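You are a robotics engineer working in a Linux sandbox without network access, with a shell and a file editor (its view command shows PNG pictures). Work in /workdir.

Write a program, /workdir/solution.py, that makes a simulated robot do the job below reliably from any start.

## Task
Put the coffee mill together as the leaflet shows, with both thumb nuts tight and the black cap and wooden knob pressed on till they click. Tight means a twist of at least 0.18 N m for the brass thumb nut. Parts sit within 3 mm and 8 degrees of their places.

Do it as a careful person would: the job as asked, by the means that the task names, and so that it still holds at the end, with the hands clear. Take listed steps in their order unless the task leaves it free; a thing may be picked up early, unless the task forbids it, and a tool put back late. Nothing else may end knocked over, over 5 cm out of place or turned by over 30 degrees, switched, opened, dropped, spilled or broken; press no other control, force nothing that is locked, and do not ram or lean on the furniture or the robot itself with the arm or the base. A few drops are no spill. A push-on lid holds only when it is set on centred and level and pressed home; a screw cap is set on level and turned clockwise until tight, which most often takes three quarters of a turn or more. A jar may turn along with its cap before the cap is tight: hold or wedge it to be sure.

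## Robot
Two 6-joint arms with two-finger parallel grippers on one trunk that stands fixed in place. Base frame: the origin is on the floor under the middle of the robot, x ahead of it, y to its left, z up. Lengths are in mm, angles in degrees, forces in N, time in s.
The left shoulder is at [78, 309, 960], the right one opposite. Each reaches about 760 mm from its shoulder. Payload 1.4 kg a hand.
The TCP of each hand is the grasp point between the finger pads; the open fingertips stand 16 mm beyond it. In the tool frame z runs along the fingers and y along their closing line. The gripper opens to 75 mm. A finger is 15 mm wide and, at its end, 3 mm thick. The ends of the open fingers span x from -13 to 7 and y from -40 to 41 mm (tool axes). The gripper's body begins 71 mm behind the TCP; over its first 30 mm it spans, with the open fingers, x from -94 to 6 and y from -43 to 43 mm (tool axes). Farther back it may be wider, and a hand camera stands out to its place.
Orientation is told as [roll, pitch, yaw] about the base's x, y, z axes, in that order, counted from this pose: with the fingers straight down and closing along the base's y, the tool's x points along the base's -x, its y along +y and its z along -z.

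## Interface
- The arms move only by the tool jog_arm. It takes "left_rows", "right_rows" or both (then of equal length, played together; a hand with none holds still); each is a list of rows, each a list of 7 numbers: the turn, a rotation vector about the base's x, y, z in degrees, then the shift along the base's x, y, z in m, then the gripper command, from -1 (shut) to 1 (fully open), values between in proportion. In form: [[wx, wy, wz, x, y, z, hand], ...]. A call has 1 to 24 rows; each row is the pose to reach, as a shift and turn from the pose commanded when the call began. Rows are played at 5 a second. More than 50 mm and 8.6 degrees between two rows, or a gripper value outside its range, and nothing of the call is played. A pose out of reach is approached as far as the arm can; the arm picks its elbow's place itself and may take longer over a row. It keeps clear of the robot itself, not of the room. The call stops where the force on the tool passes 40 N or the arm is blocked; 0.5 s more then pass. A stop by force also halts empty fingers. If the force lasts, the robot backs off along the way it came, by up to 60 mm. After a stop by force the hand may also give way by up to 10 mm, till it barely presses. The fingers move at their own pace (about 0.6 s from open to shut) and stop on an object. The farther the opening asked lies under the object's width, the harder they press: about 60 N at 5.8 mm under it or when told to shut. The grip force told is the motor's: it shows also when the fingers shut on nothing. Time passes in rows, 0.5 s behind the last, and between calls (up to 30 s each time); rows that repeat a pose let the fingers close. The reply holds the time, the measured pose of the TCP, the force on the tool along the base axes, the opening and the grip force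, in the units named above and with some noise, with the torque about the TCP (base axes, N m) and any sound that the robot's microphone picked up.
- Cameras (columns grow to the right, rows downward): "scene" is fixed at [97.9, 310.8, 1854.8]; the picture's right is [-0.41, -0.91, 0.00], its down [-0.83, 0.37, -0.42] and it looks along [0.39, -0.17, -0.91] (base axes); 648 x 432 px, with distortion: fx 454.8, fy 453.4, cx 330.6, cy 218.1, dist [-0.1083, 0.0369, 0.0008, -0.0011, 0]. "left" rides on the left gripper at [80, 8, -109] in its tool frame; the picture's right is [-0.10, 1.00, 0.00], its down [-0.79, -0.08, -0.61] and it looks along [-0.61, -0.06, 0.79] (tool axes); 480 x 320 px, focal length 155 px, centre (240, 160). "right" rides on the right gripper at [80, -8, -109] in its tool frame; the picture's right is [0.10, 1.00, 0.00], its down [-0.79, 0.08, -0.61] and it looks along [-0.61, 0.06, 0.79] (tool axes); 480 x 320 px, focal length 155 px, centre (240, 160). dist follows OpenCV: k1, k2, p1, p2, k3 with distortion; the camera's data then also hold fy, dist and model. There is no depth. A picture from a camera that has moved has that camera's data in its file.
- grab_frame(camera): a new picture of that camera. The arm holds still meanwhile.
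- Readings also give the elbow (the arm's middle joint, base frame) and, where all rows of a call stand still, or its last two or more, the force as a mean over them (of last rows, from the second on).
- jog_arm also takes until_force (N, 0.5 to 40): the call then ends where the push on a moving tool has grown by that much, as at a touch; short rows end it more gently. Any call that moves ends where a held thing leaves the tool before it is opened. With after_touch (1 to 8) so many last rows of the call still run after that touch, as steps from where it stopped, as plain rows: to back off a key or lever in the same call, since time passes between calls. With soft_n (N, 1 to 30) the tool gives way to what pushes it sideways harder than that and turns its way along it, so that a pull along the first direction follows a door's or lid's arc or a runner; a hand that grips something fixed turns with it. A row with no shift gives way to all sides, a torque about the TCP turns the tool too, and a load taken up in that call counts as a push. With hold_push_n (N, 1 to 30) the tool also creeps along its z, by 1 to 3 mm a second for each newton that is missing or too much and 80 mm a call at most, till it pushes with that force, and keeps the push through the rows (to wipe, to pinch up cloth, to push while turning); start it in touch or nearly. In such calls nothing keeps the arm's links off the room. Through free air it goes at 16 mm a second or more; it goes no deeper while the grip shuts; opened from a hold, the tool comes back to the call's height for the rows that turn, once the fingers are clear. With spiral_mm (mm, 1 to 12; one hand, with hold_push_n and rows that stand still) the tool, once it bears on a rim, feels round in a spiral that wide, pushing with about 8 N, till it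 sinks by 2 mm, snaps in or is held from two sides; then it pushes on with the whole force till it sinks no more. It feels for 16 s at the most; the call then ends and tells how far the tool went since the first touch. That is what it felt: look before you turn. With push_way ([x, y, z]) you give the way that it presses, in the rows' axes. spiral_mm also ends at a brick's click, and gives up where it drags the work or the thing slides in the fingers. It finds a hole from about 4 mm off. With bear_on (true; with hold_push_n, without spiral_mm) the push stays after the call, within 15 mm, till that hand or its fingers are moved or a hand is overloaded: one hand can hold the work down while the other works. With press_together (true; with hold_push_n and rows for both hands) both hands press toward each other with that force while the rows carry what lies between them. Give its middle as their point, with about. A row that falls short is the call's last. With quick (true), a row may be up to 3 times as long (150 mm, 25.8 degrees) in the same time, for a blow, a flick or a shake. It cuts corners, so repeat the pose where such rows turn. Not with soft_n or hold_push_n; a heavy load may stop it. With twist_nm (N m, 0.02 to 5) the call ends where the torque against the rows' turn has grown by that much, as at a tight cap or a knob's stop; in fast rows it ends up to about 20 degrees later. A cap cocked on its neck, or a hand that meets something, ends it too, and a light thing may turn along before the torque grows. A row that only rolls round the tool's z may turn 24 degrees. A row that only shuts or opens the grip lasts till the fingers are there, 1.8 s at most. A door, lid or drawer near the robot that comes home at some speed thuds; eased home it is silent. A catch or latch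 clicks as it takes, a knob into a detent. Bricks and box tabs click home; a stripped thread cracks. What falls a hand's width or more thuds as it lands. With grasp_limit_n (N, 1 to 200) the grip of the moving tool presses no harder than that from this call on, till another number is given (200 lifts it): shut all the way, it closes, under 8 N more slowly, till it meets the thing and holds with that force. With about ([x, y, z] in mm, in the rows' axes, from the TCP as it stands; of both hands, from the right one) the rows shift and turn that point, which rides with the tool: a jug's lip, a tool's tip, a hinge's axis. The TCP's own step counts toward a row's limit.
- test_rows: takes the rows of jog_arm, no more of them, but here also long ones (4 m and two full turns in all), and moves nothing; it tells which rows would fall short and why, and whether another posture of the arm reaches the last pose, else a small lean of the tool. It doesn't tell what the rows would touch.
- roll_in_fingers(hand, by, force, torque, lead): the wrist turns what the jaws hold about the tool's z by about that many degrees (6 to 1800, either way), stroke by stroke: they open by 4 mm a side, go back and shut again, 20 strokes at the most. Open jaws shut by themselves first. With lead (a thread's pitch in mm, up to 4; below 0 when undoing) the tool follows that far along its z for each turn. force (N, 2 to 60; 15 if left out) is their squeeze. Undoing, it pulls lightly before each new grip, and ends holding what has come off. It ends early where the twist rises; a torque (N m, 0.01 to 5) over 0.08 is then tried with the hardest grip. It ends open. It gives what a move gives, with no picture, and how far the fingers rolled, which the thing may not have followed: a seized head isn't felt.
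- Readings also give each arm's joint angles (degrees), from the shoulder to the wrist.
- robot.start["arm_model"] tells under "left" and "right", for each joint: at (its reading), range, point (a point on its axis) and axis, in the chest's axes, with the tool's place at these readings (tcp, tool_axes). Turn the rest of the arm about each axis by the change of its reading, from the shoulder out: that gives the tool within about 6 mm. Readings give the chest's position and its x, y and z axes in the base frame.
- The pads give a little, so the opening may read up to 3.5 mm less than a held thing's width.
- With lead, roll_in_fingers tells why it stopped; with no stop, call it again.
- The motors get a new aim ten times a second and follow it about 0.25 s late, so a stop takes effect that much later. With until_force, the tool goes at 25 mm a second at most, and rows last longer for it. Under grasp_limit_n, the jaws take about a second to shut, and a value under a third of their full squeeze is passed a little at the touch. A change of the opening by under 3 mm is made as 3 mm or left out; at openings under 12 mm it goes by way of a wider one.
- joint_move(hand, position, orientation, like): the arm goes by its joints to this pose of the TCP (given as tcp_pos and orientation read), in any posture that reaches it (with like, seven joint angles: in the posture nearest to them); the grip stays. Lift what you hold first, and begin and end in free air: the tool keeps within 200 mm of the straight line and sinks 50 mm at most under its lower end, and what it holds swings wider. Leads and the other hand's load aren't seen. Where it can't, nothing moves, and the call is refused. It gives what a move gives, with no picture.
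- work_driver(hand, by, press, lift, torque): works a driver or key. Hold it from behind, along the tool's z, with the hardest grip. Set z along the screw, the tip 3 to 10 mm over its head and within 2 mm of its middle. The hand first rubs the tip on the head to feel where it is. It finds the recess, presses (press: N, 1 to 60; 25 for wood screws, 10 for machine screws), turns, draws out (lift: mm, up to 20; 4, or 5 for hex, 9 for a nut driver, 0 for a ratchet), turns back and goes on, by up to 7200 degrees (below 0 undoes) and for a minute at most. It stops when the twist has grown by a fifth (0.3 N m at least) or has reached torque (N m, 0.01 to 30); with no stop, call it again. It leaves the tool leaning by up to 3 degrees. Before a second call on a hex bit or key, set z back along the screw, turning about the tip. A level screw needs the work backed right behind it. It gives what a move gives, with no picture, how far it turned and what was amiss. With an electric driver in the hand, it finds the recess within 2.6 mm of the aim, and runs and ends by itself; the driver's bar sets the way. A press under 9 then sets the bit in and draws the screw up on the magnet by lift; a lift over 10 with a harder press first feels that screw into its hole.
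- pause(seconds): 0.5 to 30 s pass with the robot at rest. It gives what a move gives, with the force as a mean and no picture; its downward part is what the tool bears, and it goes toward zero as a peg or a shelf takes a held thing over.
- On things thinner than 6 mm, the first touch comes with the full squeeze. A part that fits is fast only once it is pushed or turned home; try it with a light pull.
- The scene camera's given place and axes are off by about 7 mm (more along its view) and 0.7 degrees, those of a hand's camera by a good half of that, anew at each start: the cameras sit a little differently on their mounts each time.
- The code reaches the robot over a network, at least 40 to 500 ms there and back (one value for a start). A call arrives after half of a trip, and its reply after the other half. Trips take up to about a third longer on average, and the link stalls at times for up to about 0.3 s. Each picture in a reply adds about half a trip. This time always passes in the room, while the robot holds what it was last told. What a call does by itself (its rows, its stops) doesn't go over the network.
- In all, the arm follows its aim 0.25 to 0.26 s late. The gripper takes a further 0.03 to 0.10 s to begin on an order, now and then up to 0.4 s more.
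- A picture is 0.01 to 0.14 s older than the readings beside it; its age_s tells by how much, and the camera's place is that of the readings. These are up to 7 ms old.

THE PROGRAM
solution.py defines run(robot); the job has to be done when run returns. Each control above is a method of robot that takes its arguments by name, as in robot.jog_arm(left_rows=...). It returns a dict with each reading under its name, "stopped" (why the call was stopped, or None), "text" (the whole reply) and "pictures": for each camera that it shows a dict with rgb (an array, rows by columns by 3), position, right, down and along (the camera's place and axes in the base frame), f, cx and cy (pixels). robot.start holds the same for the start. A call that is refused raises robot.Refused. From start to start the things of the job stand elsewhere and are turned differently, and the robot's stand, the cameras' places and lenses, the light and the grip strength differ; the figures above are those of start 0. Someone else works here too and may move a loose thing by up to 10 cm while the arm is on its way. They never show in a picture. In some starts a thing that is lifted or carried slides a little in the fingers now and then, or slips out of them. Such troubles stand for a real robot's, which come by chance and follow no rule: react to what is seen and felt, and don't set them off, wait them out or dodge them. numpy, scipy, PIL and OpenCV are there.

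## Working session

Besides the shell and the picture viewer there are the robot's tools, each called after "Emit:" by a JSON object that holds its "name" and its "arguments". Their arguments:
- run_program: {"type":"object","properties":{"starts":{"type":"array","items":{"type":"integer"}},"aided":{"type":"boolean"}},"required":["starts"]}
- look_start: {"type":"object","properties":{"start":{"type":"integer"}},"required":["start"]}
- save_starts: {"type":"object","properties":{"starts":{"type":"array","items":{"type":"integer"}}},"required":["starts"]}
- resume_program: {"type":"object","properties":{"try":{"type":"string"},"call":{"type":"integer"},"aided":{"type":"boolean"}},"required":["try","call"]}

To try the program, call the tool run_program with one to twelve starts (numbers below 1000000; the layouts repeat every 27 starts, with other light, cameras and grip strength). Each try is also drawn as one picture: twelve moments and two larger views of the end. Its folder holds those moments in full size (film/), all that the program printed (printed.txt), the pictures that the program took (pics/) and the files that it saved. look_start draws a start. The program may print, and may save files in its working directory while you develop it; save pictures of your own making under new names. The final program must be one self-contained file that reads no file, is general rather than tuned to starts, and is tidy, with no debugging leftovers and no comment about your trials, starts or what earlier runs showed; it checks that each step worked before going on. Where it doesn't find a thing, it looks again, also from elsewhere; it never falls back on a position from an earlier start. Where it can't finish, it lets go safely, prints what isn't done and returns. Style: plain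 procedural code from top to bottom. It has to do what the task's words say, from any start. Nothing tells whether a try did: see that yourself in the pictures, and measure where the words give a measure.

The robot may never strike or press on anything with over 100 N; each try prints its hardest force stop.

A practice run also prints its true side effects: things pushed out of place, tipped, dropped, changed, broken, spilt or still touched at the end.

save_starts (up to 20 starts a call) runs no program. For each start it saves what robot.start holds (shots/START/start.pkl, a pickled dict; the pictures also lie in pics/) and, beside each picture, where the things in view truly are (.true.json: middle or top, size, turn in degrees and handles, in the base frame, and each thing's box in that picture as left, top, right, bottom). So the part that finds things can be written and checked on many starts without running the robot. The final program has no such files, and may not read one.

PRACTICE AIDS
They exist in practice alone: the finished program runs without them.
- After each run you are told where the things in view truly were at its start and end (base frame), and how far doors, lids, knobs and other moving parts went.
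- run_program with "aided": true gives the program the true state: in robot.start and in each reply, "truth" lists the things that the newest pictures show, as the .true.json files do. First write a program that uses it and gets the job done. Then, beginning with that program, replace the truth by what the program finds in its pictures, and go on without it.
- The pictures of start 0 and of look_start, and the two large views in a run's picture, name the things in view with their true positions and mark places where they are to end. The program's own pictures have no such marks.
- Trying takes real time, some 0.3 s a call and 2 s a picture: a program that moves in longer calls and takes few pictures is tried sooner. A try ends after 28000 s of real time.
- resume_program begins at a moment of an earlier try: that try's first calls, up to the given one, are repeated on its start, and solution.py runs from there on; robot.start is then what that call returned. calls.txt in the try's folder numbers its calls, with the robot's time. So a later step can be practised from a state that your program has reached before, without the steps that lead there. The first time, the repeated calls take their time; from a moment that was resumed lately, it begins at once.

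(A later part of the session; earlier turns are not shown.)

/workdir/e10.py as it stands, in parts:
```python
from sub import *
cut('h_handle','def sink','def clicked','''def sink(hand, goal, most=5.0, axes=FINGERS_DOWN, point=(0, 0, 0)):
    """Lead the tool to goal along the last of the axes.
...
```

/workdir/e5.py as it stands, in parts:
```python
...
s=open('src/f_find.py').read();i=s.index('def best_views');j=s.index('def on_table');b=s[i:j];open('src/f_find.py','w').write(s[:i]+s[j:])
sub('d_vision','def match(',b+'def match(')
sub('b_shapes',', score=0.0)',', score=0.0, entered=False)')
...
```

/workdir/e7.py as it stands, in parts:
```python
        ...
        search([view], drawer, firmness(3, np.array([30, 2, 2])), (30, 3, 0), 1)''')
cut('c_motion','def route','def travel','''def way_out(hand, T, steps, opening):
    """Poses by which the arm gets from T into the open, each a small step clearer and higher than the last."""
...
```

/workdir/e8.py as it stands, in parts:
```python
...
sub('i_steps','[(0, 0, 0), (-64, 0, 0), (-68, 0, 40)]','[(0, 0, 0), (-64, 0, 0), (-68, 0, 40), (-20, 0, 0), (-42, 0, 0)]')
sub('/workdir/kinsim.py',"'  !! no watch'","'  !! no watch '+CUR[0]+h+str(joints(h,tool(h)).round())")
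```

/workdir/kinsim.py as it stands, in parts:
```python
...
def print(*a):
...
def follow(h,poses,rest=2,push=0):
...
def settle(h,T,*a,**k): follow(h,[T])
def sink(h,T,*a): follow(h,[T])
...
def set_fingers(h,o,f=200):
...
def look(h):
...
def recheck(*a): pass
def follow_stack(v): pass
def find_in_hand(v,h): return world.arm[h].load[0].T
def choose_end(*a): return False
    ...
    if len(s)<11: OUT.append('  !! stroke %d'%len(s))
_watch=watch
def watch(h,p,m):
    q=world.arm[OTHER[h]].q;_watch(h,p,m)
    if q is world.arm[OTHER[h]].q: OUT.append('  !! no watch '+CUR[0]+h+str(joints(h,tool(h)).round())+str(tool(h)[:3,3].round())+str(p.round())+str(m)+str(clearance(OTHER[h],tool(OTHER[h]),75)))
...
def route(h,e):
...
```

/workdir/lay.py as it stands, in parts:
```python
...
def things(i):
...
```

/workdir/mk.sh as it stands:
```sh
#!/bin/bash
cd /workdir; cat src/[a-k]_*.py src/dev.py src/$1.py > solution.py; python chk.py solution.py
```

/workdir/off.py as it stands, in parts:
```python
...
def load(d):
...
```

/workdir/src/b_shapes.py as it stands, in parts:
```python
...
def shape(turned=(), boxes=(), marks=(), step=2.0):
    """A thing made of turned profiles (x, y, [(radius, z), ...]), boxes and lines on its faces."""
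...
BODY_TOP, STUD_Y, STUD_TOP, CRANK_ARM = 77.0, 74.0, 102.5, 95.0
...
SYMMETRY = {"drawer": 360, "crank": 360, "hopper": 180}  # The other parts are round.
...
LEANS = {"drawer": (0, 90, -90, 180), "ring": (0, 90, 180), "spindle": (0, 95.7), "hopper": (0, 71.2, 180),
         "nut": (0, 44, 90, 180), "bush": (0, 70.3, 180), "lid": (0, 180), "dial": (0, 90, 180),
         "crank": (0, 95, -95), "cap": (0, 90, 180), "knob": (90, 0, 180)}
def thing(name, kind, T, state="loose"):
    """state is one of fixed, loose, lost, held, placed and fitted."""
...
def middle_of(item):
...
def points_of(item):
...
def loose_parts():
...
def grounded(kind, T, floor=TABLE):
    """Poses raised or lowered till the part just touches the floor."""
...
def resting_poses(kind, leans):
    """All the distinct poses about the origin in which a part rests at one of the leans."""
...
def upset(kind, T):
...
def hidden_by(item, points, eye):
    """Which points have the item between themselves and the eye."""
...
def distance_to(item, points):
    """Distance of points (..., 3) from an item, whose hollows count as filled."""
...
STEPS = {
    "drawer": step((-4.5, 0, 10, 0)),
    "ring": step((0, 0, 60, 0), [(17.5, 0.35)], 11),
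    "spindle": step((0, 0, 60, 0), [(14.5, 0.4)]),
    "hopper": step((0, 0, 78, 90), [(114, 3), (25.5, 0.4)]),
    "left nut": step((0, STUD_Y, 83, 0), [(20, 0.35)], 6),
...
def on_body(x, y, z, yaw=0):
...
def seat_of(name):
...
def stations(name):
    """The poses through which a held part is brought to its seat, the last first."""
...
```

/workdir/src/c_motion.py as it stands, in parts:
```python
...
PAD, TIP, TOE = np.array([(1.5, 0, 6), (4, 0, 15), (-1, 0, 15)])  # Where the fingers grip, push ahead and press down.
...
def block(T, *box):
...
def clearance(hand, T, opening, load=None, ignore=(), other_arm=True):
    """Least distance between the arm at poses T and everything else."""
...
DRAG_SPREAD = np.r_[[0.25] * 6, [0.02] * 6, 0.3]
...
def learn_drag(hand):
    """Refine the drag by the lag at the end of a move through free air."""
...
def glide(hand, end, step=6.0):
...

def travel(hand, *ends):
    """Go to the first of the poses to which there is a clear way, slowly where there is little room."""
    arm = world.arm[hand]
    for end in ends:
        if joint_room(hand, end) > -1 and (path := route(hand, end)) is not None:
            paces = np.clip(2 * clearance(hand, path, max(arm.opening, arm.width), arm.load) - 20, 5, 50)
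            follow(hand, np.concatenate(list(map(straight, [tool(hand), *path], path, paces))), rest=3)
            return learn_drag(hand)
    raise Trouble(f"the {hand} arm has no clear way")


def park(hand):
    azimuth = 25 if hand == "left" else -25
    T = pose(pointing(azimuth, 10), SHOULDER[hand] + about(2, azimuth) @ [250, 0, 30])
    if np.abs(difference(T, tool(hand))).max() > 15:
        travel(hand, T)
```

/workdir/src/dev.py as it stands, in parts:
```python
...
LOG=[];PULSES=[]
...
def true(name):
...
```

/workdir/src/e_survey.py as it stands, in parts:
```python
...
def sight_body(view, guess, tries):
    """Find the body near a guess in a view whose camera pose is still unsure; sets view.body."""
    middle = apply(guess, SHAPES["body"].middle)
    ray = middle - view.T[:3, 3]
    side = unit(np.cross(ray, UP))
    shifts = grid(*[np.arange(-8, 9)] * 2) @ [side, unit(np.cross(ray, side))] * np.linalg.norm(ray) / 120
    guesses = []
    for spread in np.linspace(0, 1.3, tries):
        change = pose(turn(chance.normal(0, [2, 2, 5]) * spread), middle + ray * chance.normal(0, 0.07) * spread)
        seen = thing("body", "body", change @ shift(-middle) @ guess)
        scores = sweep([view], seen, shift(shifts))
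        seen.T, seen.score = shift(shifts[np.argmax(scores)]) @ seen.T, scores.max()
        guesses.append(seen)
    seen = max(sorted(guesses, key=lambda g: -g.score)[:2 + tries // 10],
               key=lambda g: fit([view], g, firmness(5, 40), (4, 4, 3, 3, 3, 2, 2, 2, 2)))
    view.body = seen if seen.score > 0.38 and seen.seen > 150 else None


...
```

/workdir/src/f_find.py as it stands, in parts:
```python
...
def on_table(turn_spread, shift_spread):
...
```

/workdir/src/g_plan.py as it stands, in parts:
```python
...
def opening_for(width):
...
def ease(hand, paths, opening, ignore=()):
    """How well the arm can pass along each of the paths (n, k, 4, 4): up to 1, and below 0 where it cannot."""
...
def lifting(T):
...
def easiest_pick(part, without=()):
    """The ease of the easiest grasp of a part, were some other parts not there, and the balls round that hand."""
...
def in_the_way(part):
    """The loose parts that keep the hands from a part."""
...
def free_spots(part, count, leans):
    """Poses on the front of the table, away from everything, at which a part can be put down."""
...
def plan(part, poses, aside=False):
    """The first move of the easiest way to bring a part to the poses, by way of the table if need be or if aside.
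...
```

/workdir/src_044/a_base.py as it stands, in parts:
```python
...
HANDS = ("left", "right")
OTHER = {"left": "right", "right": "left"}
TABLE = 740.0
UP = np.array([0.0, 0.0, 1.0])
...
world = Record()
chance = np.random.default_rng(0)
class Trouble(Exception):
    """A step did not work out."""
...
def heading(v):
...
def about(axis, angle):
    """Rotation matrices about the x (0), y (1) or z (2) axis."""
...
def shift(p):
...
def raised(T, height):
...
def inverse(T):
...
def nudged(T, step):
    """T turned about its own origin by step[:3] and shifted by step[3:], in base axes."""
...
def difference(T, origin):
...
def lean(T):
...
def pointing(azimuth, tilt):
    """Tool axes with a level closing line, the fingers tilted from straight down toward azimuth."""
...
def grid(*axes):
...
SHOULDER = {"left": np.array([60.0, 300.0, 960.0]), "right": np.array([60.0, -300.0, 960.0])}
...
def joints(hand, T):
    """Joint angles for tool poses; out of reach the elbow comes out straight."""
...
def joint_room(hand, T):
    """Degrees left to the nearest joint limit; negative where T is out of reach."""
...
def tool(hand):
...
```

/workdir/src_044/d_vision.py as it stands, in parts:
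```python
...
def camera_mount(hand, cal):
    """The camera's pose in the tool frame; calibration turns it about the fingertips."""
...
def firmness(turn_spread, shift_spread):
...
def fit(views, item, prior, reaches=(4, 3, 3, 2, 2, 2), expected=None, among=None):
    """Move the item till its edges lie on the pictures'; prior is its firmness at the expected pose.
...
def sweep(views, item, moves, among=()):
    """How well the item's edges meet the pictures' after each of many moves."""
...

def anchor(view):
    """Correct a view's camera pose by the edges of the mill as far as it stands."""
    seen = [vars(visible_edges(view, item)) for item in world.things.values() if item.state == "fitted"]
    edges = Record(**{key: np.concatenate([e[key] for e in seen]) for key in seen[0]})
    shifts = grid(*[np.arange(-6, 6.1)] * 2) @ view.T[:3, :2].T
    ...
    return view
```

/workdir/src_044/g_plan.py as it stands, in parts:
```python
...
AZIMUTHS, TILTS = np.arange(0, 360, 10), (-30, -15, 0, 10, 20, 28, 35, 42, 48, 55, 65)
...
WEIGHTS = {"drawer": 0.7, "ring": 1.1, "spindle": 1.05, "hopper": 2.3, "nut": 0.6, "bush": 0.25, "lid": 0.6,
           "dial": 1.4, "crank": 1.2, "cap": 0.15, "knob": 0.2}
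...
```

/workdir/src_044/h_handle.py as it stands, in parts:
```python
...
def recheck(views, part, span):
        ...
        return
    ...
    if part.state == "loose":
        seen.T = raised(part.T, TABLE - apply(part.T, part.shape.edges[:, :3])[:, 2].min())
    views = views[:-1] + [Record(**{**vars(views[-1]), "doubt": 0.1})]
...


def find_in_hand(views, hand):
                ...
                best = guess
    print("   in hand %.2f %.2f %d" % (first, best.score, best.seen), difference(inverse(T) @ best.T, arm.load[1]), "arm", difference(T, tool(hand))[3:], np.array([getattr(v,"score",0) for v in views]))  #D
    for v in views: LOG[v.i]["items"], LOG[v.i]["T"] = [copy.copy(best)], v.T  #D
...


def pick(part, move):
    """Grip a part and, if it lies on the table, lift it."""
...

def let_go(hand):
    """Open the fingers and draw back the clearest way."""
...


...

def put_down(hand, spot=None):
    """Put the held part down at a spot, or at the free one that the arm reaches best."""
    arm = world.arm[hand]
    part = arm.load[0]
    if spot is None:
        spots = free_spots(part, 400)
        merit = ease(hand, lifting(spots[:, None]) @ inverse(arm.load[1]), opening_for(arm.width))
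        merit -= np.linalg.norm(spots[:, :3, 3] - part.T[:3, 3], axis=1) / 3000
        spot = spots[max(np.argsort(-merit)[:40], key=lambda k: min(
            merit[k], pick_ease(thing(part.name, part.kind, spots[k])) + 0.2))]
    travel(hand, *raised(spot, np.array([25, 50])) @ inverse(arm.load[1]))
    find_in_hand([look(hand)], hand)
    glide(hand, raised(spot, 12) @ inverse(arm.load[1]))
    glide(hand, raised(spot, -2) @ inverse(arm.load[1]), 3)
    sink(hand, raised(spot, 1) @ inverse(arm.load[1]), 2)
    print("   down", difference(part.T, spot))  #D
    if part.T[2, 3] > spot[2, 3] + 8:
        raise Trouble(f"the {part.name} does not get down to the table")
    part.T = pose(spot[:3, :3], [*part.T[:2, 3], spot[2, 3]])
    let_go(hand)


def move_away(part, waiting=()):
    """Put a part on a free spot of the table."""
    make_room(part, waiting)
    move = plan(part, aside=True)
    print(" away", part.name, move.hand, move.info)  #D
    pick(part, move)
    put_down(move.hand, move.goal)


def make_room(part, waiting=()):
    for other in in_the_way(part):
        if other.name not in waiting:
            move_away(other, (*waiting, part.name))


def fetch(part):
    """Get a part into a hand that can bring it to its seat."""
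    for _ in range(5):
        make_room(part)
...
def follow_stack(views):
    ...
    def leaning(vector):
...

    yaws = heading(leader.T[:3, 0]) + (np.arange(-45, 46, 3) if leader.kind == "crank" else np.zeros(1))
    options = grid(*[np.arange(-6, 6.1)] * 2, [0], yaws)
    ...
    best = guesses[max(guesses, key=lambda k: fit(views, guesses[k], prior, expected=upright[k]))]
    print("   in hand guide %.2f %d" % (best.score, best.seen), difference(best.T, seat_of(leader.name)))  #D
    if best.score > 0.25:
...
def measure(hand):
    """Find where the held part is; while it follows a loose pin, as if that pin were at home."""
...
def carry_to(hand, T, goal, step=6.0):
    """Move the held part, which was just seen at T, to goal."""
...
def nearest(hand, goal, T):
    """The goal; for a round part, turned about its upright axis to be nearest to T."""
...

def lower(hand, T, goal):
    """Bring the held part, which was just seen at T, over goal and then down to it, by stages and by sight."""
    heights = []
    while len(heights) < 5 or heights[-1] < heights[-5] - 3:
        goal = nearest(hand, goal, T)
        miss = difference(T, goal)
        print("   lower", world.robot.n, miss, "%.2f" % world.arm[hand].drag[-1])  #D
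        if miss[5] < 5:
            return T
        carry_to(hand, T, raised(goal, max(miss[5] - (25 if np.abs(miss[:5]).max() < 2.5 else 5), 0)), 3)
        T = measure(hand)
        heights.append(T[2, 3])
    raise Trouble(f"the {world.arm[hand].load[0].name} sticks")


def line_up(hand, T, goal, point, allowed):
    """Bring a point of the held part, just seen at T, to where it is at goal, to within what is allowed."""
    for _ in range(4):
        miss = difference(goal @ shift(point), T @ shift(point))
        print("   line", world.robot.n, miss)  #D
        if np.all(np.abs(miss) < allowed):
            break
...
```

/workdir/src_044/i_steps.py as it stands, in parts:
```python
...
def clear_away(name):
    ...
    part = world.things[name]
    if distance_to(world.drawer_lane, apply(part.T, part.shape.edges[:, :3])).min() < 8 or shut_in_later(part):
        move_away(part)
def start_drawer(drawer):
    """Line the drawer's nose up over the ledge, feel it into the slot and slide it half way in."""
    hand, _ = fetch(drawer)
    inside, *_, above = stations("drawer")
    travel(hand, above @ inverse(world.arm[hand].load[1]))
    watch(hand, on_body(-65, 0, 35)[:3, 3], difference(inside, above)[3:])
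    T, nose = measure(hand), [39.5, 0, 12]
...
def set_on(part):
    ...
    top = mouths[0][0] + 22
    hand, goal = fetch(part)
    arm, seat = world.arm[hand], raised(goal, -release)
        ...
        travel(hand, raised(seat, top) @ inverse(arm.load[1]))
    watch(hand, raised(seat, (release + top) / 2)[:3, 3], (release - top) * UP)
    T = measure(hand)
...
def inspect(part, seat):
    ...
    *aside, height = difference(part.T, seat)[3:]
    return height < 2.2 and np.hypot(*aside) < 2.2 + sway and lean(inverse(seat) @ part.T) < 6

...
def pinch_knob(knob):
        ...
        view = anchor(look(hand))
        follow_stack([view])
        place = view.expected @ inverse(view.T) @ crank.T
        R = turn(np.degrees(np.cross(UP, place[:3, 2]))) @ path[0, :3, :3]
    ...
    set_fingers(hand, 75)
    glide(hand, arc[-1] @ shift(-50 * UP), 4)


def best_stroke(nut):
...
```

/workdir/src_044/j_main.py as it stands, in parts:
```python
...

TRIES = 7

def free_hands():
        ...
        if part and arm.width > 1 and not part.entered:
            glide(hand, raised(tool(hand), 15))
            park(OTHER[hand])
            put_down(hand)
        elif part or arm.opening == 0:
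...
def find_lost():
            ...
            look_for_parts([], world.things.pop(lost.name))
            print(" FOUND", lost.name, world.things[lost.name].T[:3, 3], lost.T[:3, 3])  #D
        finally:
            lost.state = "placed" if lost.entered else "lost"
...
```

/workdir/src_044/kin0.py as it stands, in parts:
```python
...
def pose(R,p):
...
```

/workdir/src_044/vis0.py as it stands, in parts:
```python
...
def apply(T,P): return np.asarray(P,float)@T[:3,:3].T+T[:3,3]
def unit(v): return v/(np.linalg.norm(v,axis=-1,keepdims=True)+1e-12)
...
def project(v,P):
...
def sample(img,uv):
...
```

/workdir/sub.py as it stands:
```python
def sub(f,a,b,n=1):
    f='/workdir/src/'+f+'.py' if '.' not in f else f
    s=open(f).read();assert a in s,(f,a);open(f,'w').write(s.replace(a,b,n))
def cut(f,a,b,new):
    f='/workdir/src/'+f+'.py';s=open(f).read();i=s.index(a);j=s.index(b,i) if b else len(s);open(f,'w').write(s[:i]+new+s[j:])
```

```bash
cd /workdir && cat > /tmp/e.py <<'EOF'
import sys;sys.path.insert(0,'/workdir')
from sub import *
sub('d_vision','''def anchor(view):''','''def best_fit(views, item, poses, shifts, prior):
    """A copy of the item, fitted from the best few of the poses, each at the best of the shifts."""
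    guesses = [thing(item.name, item.kind, T) for T in poses]
    for guess in guesses:
        scores = sweep(views, guess, shift(shifts))
        guess.T, guess.score = shift(shifts[scores.argmax()]) @ guess.T, scores.max()
    return max(sorted(guesses, key=lambda g: -g.score)[:3], key=lambda g: fit(views, g, prior))


def anchor(view):''')
H='h_handle'
sub(H,"seen.T = raised(part.T, TABLE - apply(part.T, part.shape.edges[:, :3])[:, 2].min())","seen.T = grounded(part.kind, part.T)")
cut(H,'        guesses = []\n        for pitch, spin','    print("   in hand %.2f %.2f','''        pitch, spin = grid(range(-35, 36, 5), (-4, 0, 4) if part.kind in SYMMETRY else [0]).T
        poses = T @ pose(about(1, pitch), PAD) @ shift(-PAD) @ arm.load[1] @ pose(about(2, spin))
        shifts = grid(np.arange(-9, 10, 1.5), [0], np.arange(-9, 10, 1.5)) @ T[:3, :3].T
        slid = best_fit(views, part, poses, shifts, prior)
        best = slid if slid.score > first + 0.02 else best
''')
cut(H,'def pick(part, move):','def let_go(','''def watch(hand, point, eye, move=np.zeros(3), steepest=45):
    """Bring a camera to see a point and the mill, across the sight from eye and clear of the other hand's move."""
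    arm, n = world.arm[hand], 8000
    if not arm.load:
        set_fingers(hand, 75)
    view, mount = look(hand), camera_mount(hand, arm.cal)
    azimuth, elevation, distance, skew, tilt, roll = chance.uniform(
        (-180, 8, 120, -45, 45 - steepest, -40), (180, steepest, 360, 45, 75, 40), (n, 6)).T
    rays = (about(2, azimuth) @ about(1, elevation))[:, :, 0]
    T = pose(pointing(azimuth + skew, tilt) @ about(2, roll), point - distance[:, None] * rays) @ shift(-mount[:3, 3])
    corners = apply(world.things["body"].T, grid((-49, 49), (-94, 94), (8, BODY_TOP)))
    local = apply(inverse(T @ mount), np.vstack([point + grid(*[(-22, 22)] * 3), corners]))
    free = sample(view.mask, project(Record(**{**vars(view), "T": np.eye(4)}), local)) == 0
    across = np.abs(np.sin(np.radians(azimuth - heading(point - eye))))
    merit = (0.2 + across) * (0.3 + free[:, 8:].mean(1)) / np.sqrt(distance * np.abs(local[:, :8, 2].mean(1)))
    merit *= free[:, :8].all(1) & (joint_room(hand, T) > 5) & ~hidden_by(world.things["body"], point - 120 * rays, point)
    for k in np.argsort(-merit)[:np.count_nonzero(merit)]:
        if clearance(hand, shift(np.linspace(-30 * UP, -move, 5)) @ T[k], 75, arm.load).min() > 15:
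            path = route(hand, T[k])
            if path is not None:
                print("   watch", np.r_[azimuth[k], heading(point - eye), elevation[k], distance[k], skew[k], tilt[k]])  #D
                go_along(hand, path)
                return True
    return False


def look_on(holder, point, move):
    """Bring the other hand's camera to watch the holder's move."""
    watch(OTHER[holder], point, apply(tool(holder), world.arm[holder].mount[:3, 3]), move)


def examine(part, span):
    """Look at a part that fell or was pushed from close by and from several sides, and find how it lies now."""
    views, middle = [], middle_of(part)
    for hand in sorted(HANDS, key=lambda h: (bool(world.arm[h].load), np.linalg.norm(middle - SHOULDER[h]))):
        park(OTHER[hand])
        while len(views) < 4 and watch(hand, middle, (views[-1].T if views else tool(hand))[:3, 3], steepest=70):
            views.append(look(hand))
    if not views:
        raise Trouble(f"the {part.name} cannot be seen from close by")
    shifts, options = grid(*[np.arange(-span, span + 1, 2)] * 2, [0]), []
    for angle in LEANS[part.kind]:
        poses = resting_poses(part.kind, [angle])
        poses = grounded(part.kind, shift(middle - apply(poses, part.shape.middle)) @ poses)
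        options.append(best_fit(views, part, poses, shifts, on_table(8, 8)))
    best = max(options, key=lambda option: option.score)
    poses = grounded(part.kind, nudged(best.T, grid(*[range(-18, 19, 6)] * 2, *[[0]] * 4)))
    propped = best_fit(views, part, poses, shifts, firmness(5, 5))
    print("  examine", part.name, len(views), np.array([o.score for o in options]), "propped %.2f %.0f" % (propped.score, lean(propped.T)), (middle_of(best) - middle)[:2], [v.i for v in views], true(part.name))  #D
    best = propped if propped.score > best.score + 0.08 else best
    part.T, part.score, part.state = best.T, best.score, "loose" if best.score > 0.25 else "lost"
    for v in views: LOG[v.i]["items"] = [copy.copy(part)]  #D
    if part.state == "lost":
        raise Trouble(f"the {part.name} is not where it was expected")
    choose_end(views, part)


def pick(part, move):
    """Grip a part and, if it lies on the table, lift it."""
    hand, arm, views, loose = move.hand, world.arm[move.hand], [], part.state == "loose"
    park(OTHER[hand])
    arm.opening = opening_for(move.width)
    pace = 4 if clearance(hand, lifting(part.T) @ move.grasp, arm.opening, ignore=[part.name]).min() < 10 else 8
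    above = raised(part.T @ move.grasp, np.array([90, 70, 55, 35]))
    travel(hand, *above[np.argsort(-np.minimum(clearance(hand, above, arm.opening), 12), kind="stable")])
    for span, height in ((12, 35), (9, 3), (5, 0)):
        views.append(look(hand))
        recheck(views, part, span)
        if height:
            glide(hand, raised(part.T @ move.grasp, height), pace)
    settle(hand, part.T @ move.grasp)
    print("   settled", difference(tool(hand), part.T @ move.grasp))  #D
    held = inverse(tool(hand)) @ part.T
    set_fingers(hand, 0)
    print("   width", arm.width, world.reply[hand + "_gripper_force"])  #D
    if abs(arm.width - move.width) > 4.5 or arm.width < 1:
        part.state = "lost" if loose else part.state
        raise Trouble(f"the fingers missed the {part.name}")
    held[1, 3] = inverse(move.grasp)[1, 3]
    part.state, part.entered, arm.load = "held", not loose, (part, held)
    arm.drag, arm.drag_doubt[-1, -1] = np.r_[arm.drag[:-1], WEIGHTS[part.kind]], DRAG_SPREAD[-1] ** 2
    if loose:
        world.heard = ""
        glide(hand, raised(tool(hand), 40), pace + 2)
        find_in_hand([look(hand)], hand)


''')
cut(H,'def put_down(hand','def follow_stack(','''def put_down(hand, spot=None):
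    """Put the held part down at a spot, or at the free one that the arm reaches best."""
    arm = world.arm[hand]
    part = arm.load[0]
    park(OTHER[hand])
    if spot is None:
        spots = free_spots(part, 900, LEANS[part.kind])
        merit = ease(hand, lifting(spots[:, None]) @ inverse(arm.load[1]), opening_for(arm.width))
        merit *= np.where(upset(part.kind, spots), 0.1, 1) / (1 + np.linalg.norm(spots - part.T, axis=(1, 2)) / 2000)
        spot = spots[max(np.argsort(-merit)[:25], key=lambda k: min(
            merit[k], easiest_pick(thing(part.name, part.kind, spots[k])).ease + 0.2))]
    travel(hand, *raised(spot, np.array([25, 50])) @ inverse(arm.load[1]))
    find_in_hand([look(hand)], hand)
    glide(hand, raised(spot, 12) @ inverse(arm.load[1]))
    glide(hand, raised(spot, -2) @ inverse(arm.load[1]), 3)
    sink(hand, raised(spot, 1) @ inverse(arm.load[1]), 2)
    print("   down", difference(part.T, spot))  #D
    if part.T[2, 3] > spot[2, 3] + 8:
        raise Trouble(f"the {part.name} does not get down to the table")
    part.T = pose(spot[:3, :3], [*part.T[:2, 3], spot[2, 3]])
    let_go(hand)
    if upset(part.kind, spot):
        examine(part, 30)


def move_away(part, waiting=()):
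    """Put a part on a free spot of the table."""
    make_room(part, waiting)
    move = plan(part, stations(part.name), aside=True)
    print(" away", part.name, move.hand, move.info)  #D
    pick(part, move)
    put_down(move.hand, move.goal)


def make_room(part, waiting=()):
    """Get a part out from behind the mill if it is out of reach there, and move its neighbours if need be."""
    waiting, spindle, body = (*waiting, part.name), world.things["spindle"], world.things["body"]
    x, y, _ = apply(inverse(body.T), middle_of(part))
    if x > 55 and spindle.state == "loose" and part is not spindle and easiest_pick(part, loose_parts()).ease < 0.3:
        lane = block(body.T, 55, 150, min(y - 80, -220), y, 0, 50)
        for other in sorted(loose_parts(), key=lambda item: item.T[1, 3]):
            if other.name not in waiting and distance_to(lane, points_of(other)).min() < 0:
                move_away(other, waiting)
        push_out(part, spindle)
    for other in in_the_way(part):
        if other.name not in waiting:
            move_away(other, waiting)


def push_out(part, spindle):
    """Slide a part along the wall with the spindle's foot, a little at a time, till a hand can get at it."""
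    hand = None
    for _ in range(12):
        middle = np.r_[middle_of(part)[:2], TABLE + 8]
        way = unit(on_body(95, -330, 8)[:3, 3] - middle)
        behind = 0 if part.kind == "ring" else ((points_of(part) - middle) @ way).min() - 24
        stroke = raised(shift(middle + np.outer(behind + np.array([0, 45, 40, 0]), way)), np.array([0, 0, 35, 35]))
        turned = stroke @ pose(about(2, AZIMUTHS))[:, None]
        if hand and ease(hand, turned @ inverse(world.arm[hand].load[1]), 20).max() < 0.1:
            hand = put_down(hand)
        hand = hand or fetch(spindle, stroke)[0]
        paths = turned @ inverse(world.arm[hand].load[1])
        path = paths[ease(hand, paths, 20).argmax()]
        print(" away push", part.name, hand, apply(inverse(world.things["body"].T), middle)[:2], "%.2f" % ease(hand, paths, 20).max(), joints(hand, path[0]).round())  #D
        park(OTHER[hand])
        travel(hand, path[-1])
        settle(hand, raised(path[-1], -10), world.arm[hand].load[1][:3, 3], np.diag([0.3, 0.3, 0.1, 0.7, 0.7, 0.1]))
        for goal in path[:-1]:
            glide(hand, goal, 3)
        part.T = shift(38 * way) @ part.T
        examine(part, 26)
        if easiest_pick(part, loose_parts()).ease > 0.5:
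            break
    put_down(hand)


def fetch(part, poses):
    """Get a part into a hand that can bring it to the poses."""
    for _ in range(7):
        if part.state == "loose":
            make_room(part)
        move = plan(part, poses)
        print(" plan", part.name, move.hand, move.direct, move.info, joints(move.hand, part.T @ move.grasp).round())  #D
        pick(part, move)
        if move.direct:
            return move.hand, move.goal
        put_down(move.hand, move.goal)
    raise Trouble(f"the {part.name} cannot be gripped the right way round")


# ---------------------------------------------------------------- lining up and lowering

''')
cut(H,'    yaws = heading(leader.T','    print("   in hand guide','''    is_crank = leader.kind == "crank"
    leans, yaws, sags = (range(-3, 4), range(-45, 46, 3), (0.5, 2.5, 4.5)) if is_crank else (range(-6, 7), [0], [0])
    options = grid(leans, leans, [0], yaws, sags)
    turned = about(2, heading(leader.T[:3, 0]) + options[:, 3]) @ about(1, options[:, 4])
    upright = pose(turned, seat_of(leader.name)[:3, 3])
    poses = leaning(options[:, :3]) @ upright
    scores = sweep(views, leader, poses @ inverse(leader.T), None) - 0.002 * (options[:, :2] ** 2).sum(1)
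    guesses = {k: thing(leader.name, leader.kind, poses[k]) for k in np.argsort(-scores)[:5]}
    prior = firmness(np.array([0.9, 0.9, 3]), 0.6)
    best = guesses[max(guesses, key=lambda k: fit(views, guesses[k], prior, expected=upright[k]))]
''')
cut(H,'def lower(hand, T, goal):','def line_up(','''def lower(hand, T, goal):
    """Bring the held part, which was just seen at T, over goal and then down to it, by stages and by sight."""
    part, heights = world.arm[hand].load[0], [T[2, 3]]
    while len(heights) < 6 or heights[-1] < heights[-5] - 3:
        goal = nearest(hand, goal, T)
        miss = difference(T, goal)
        print("   lower", world.robot.n, miss, "%.2f" % world.arm[hand].drag[-1])  #D
        if miss[5] < 5:
            return T
        stage = raised(goal, max(miss[5] - (25 if np.abs(miss[:5]).max() < 2.5 else 5), 0))
        if part.entered and len(heights) > 1 and heights[-1] > heights[-2] - 2:
            sink(hand, raised(goal, miss[5] - 5) @ inverse(T) @ tool(hand), 3)
        else:
            carry_to(hand, T, stage, 3)
        T = measure(hand)
        heights.append(T[2, 3])
    part.entered &= T[2, 3] < seat_of(part.name)[2, 3] + STEPS[part.name].mouths[0][0] - 9
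    raise Trouble(f"the {part.name} sticks")


''')
cut('c_motion','def travel(hand, *ends):','def park(','''def go_along(hand, path):
    """Follow a path through free air, slowly where there is little room."""
    arm = world.arm[hand]
    paces = np.clip(2 * clearance(hand, path, max(arm.opening, arm.width), arm.load) - 20, 5, 50)
    follow(hand, np.concatenate(list(map(straight, [tool(hand), *path], path, paces))), rest=3)
    learn_drag(hand)


def travel(hand, *ends):
    """Go to the first of the poses to which there is a clear way."""
    for end in ends:
        if joint_room(hand, end) > -1 and (path := route(hand, end)) is not None:
            return go_along(hand, path)
    raise Trouble(f"the {hand} arm has no clear way")


''')
S='i_steps'
sub(S,'apply(part.T, part.shape.edges[:, :3])).min() < 8','points_of(part)).min() < 8')
sub(S,'hand, _ = fetch(drawer)','hand, _ = fetch(drawer, stations("drawer"))')
sub(S,'hand, goal = fetch(part)','hand, goal = fetch(part, stations(part.name))')
sub(S,'    watch(hand, on_body','    look_on(hand, on_body')
sub(S,'    watch(hand, raised','    look_on(hand, raised')
sub(S,'        follow_stack([view])\n','')
sub(S,'''    return height < 2.2 and''','''    if part.kind == "knob" and abs(difference(world.things["crank"].T, seat_of("crank"))[2]) > 5:
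        return False
    return height < 2.2 and''')
sub(S,'''    glide(hand, arc[-1] @ shift(-50 * UP), 4)
''','''    glide(hand, arc[-1] @ shift(-50 * UP), 4)
    watch(hand, middle_of(crank), tool(OTHER[hand])[:3, 3], steepest=70)
''')
J='j_main'
sub(J,'''            glide(hand, raised(tool(hand), 15))
            park(OTHER[hand])
''','''            glide(hand, raised(tool(hand), 20))
''')
sub(J,'''            print(" FOUND", lost.name, world.things[lost.name].T[:3, 3], lost.T[:3, 3])  #D
''','''            print(" FOUND", lost.name, world.things[lost.name].T[:3, 3], lost.T[:3, 3], "%.0f %.2f" % (lean(world.things[lost.name].T), world.things[lost.name].evidence))  #D
            examine(world.things[lost.name], 14)
''')
sub(J,'TRIES = 7','TRIES = 9')
sub('kinsim.py','''_watch=watch
def watch(h,p,m):
    q=world.arm[OTHER[h]].q;_watch(h,p,m)''','''_examine=examine
def best_fit(v,it,*a):
    t=thing(it.name,it.kind,it.T);t.score=1;a=lean(it.T)
    if abs(a-15)<1 or abs(a-103)<1:
        ax=unit(np.cross(it.T[:3,2],UP));t.T=grounded(it.kind,nudged(it.T,np.r_[ax*(a-max([abs(l) for l in LEANS[it.kind] if abs(l)<a])),0,0,0]))
    return t
_watch=look_on
def look_on(h,p,m):
    q=world.arm[OTHER[h]].q;_watch(h,p,m)''')
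EOF
python /tmp/e.py; ./mk.sh ex3;  (timeout 550 python kinsim.py 1 2 9 > /tmp/k1.txt 2>&1 & timeout 550 python kinsim.py 5 13 23 > /tmp/k2.txt 2>&1; wait); cat /tmp/k1.txt /tmp/k2.txt
```

```text
undefined set() unused {'STUD_TOP'} lines 2254
== 1 ok 47s
   away push ring right [85.76 75.25] 0.88 [36. 52. 74. -1. -5. -3.]
   away push ring right [86.63 37.26] 0.88 [33. 47. 84. -5. -2. -2.]
   away push ring right [87.5 -0.73] 0.87 [29. 43. 91. -9. 1. 1.]
   away push ring right [ 88.36 -38.72] 0.85 [ 25. 39. 98. -11. 4. 3.]
   away push ring right [ 89.23 -76.71] 0.85 [ 23. 36. 103. -14. -3. -2.]
   away push ring right [ 90.09 -114.7 ] 0.86 [ 19. 33. 108. -16. 1. 1.]
   away ring right 0.05 0.30 0.58 w 49 lean 0>0
   away dial left 0.28 0.99 0.98 w 23 lean 0>0
   plan crank right False 0.22 0.98 0.91 w 23 lean 0>0 [ 30. 32. 124. 36. -10. 41.]
   path left 0.39803096979124675 [-59.29 55.8 95.7 -61.5 49.29 -90. ]
== 2 FAIL the knob or its place cannot be reached 68s
   away push knob right [ 106.65 -115.05] 0.90 [25. 48. 76. 8. -4. -4.]
   away push knob right [ 104.6 -152.99] 0.91 [21. 44. 83. 5. -1. -1.]
   away push knob right [ 102.54 -190.94] 0.90 [17. 41. 89. 2. 2. 2.]
   away push knob right [ 100.48 -228.88] 0.88 [15. 38. 93. 0. -4. -3.]
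   away push knob right [ 98.42 -266.83] 0.90 [10. 36. 97. -1. -0. -0.]
   away push knob right [ 96.37 -304.77] 0.88 [ 6. 35. 99. -2. 3. 3.]
   away push knob right [ 94.31 -342.72] 0.88 [ -7. 34. 102. -3. -2. -2.]
   away push knob right [ 96.37 -304.77] 0.88 [ 6. 35. 99. -2. 3. 3.]
   away push knob right [ 94.31 -342.72] 0.88 [ -7. 34. 102. -3. -2. -2.]
   away push knob right [ 96.37 -304.77] 0.88 [ 6. 35. 99. -2. 3. 3.]
   away push knob right [ 94.31 -342.72] 0.88 [ -7. 34. 102. -3. -2. -2.]
   away push knob right [ 96.37 -304.77] 0.88 [ 6. 35. 99. -2. 3. 3.]
   Trouble: the knob or its place cannot be reached
   TROUBLE at 0 ['clear_away', 'move_away', 'make_room', 'move_away', 'plan'] [[]]
   away push ring right [ 84.61 -10.92] 1.00 [30. 63. 42. 40. -0. -0.]
   away push ring right [ 85.85 -48.9 ] 0.98 [27. 56. 55. 34. 2. 3.]
   away push ring right [ 87.08 -86.88] 0.96 [24. 51. 63. 30. -2. -4.]
   away push ring right [ 88.32 -124.86] 0.97 [20. 48. 70. 27. -0. -0.]
   away ring right 0.14 0.80 0.58 w 49 lean 0>0
   away drawer right 0.25 0.99 0.85 w 54 lean 0>0
   away push knob right [ 94.31 -342.72] 0.93 [-8. 41. 82. 22. 5. 7.]
   away push knob right [ 96.37 -304.77] 0.54 [ 7. 42. 79. 24. -4. -6.]
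   away push knob right [ 94.31 -342.72] 0.93 [-8. 41. 82. 22. 5. 7.]
   away push knob right [ 96.37 -304.77] 0.54 [ 7. 42. 79. 24. -4. -6.]
   away push knob right [ 94.31 -342.72] 0.93 [-8. 41. 82. 22. 5. 7.]
   away push knob right [ 96.37 -304.77] 0.54 [ 7. 42. 79. 24. -4. -6.]
   away push knob right [ 94.31 -342.72] 0.93 [-8. 41. 82. 22. 5. 7.]
   away push knob right [ 96.37 -304.77] 0.54 [ 7. 42. 79. 24. -4. -6.]
   away push knob right [ 94.31 -342.72] 0.93 [-8. 41. 82. 22. 5. 7.]
   away push knob right [ 96.37 -304.77] 0.54 [ 7. 42. 79. 24. -4. -6.]
   away push knob right [ 94.31 -342.72] 0.93 [-8. 41. 82. 22. 5. 7.]
   away push knob right [ 96.37 -304.77] 0.54 [ 7. 42. 79. 24. -4. -6.]
   Trouble: the knob or its place cannot be reached
   TROUBLE at 0 ['clear_away', 'move_away', 'plan'] [[]]
   away push knob right [ 94.31 -342.72] 0.93 [-8. 41. 82. 22. 5. 7.]
   away push knob right [ 96.37 -304.77] 0.54 [ 7. 42. 79. 24. -4. -6.]
   away push knob right [ 94.31 -342.72] 0.93 [-8. 41. 82. 22. 5. 7.]
   away push knob right [ 96.37 -304.77] 0.54 [ 7. 42. 79. 24. -4. -6.]
   away push knob right [ 94.31 -342.72] 0.93 [-8. 41. 82. 22. 5. 7.]
   away push knob right [ 96.37 -304.77] 0.54 [ 7. 42. 79. 24. -4. -6.]
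   away push knob right [ 94.31 -342.72] 0.93 [-8. 41. 82. 22. 5. 7.]
   away push knob right [ 96.37 -304.77] 0.54 [ 7. 42. 79. 24. -4. -6.]
   away push knob right [ 94.31 -342.72] 0.93 [-8. 41. 82. 22. 5. 7.]
   away push knob right [ 96.37 -304.77] 0.54 [ 7. 42. 79. 24. -4. -6.]
   away push knob right [ 94.31 -342.72] 0.93 [-8. 41. 82. 22. 5. 7.]
   away push knob right [ 96.37 -304.77] 0.54 [ 7. 42. 79. 24. -4. -6.]
   Trouble: the knob or its place cannot be reached
   TROUBLE at 0 ['clear_away', 'move_away', 'plan'] [[]]
== 9 ok 45s
   away push right nut left [102.33 -11.75] 0.93 [-23. 57. 59. 16. 2. 2.]
   away push right nut left [101.45 -49.74] 0.89 [-27. 57. 65. 4. 6. 4.]
   away push right nut left [100.58 -87.73] 0.87 [-28. 62. 55. 8. -1. -1.]
   away hopper right 0.21 0.85 0.83 w 27 lean 0>0
   away right nut right 0.17 0.59 0.98 w 29 lean 0>0
   away crank right 0.18 0.87 0.88 w 23 lean 0>0
== 5 FAIL the left arm has no clear way 59s
   away spindle left 0.28 0.99 0.98 w 11 lean 0>0
   away hopper right 0.22 0.82 0.89 w 27 lean 0>0
   away crank right 0.074 0.67 0.90 w 23 lean 0>0
   away push bush left [90.84 15.38] 0.96 [-24. 58. 60. 27. 2. 3.]
   away push bush left [ 91.3 -22.62] 0.57 [-26. 63. 50. 32. -2. -3.]
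   away push bush left [ 91.76 -60.61] 0.95 [-30. 61. 58. 19. -0. -0.]
   away push bush left [ 92.21 -98.61] 0.93 [-33. 58. 57. 17. 2. 2.]
     !! no route left
   Trouble: the left arm has no clear way
   TROUBLE at 0 ['clear_away', 'move_away', 'make_room', 'push_out', 'travel', 'travel'] [[]]
   away push bush left [ 92.21 -98.61] 0.93 [-33. 58. 57. 17. 2. 2.]
     !! no route left
   Trouble: the left arm has no clear way
   TROUBLE at 0 ['clear_away', 'move_away', 'make_room', 'push_out', 'travel', 'travel'] [[]]
== 13 ok 69s
   away push ring left [ 95.57 -77.87] 0.94 [-25. 54. 62. 22. 3. 4.]
   away push ring right [ 95.48 -115.87] 0.85 [ 29. 51. 85. -20. 1. 0.]
   away ring right 0.015 0.09 0.60 w 49 lean 0>0
   away push bush left [99.39 12.32] 0.92 [-13. 41. 84. 12. 2. 2.]
     !! spindle ['travel', 'travel', 'go_along'] room -0 gap 26.4
   away push bush left [ 98.91 -25.68] 0.92 [-16. 44. 79. 15. -3. -3.]
     !! spindle ['travel', 'travel', 'go_along'] room -0 gap 16.4
     !! spindle ['travel', 'travel', 'go_along'] room -0 gap 22.9
   away push bush left [ 98.42 -63.67] 0.94 [-20. 48. 73. 17. -0. -0.]
     !! spindle ['travel', 'travel', 'go_along'] room -0 gap 16.9
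     !! spindle ['travel', 'travel', 'go_along'] room -0 gap 23.2
   away push bush left [ 97.93 -101.67] 0.94 [-23. 52. 64. 21. 2. 2.]
     !! spindle ['travel', 'travel', 'go_along'] room -0 gap 17.4
     !! spindle ['travel', 'travel', 'go_along'] room -0 gap 23.5
   away bush right 0.19 0.64 0.98 w 26 lean 0>0
   away crank left 0.25 0.97 0.88 w 23 lean 0>0
   plan left nut right False 0.25 0.98 0.86 w 29 lean 0>0 [-1. 59. 66. 35. -0. -1.]
== 23 FAIL the left arm has no clear way 12s
   away push ring left [77.28 86.34] 0.80 [-27. 58. 60. 13. 30. 23.]
     !! no route left
   Trouble: the left arm has no clear way
   TROUBLE at 0 ['clear_away', 'move_away', 'make_room', 'push_out', 'travel', 'travel'] [[]]
   away push ring left [77.28 86.34] 0.80 [-27. 58. 60. 13. 30. 23.]
     !! no route left
   Trouble: the left arm has no clear way
   TROUBLE at 0 ['clear_away', 'move_away', 'make_room', 'push_out', 'travel', 'travel'] [[]]
```

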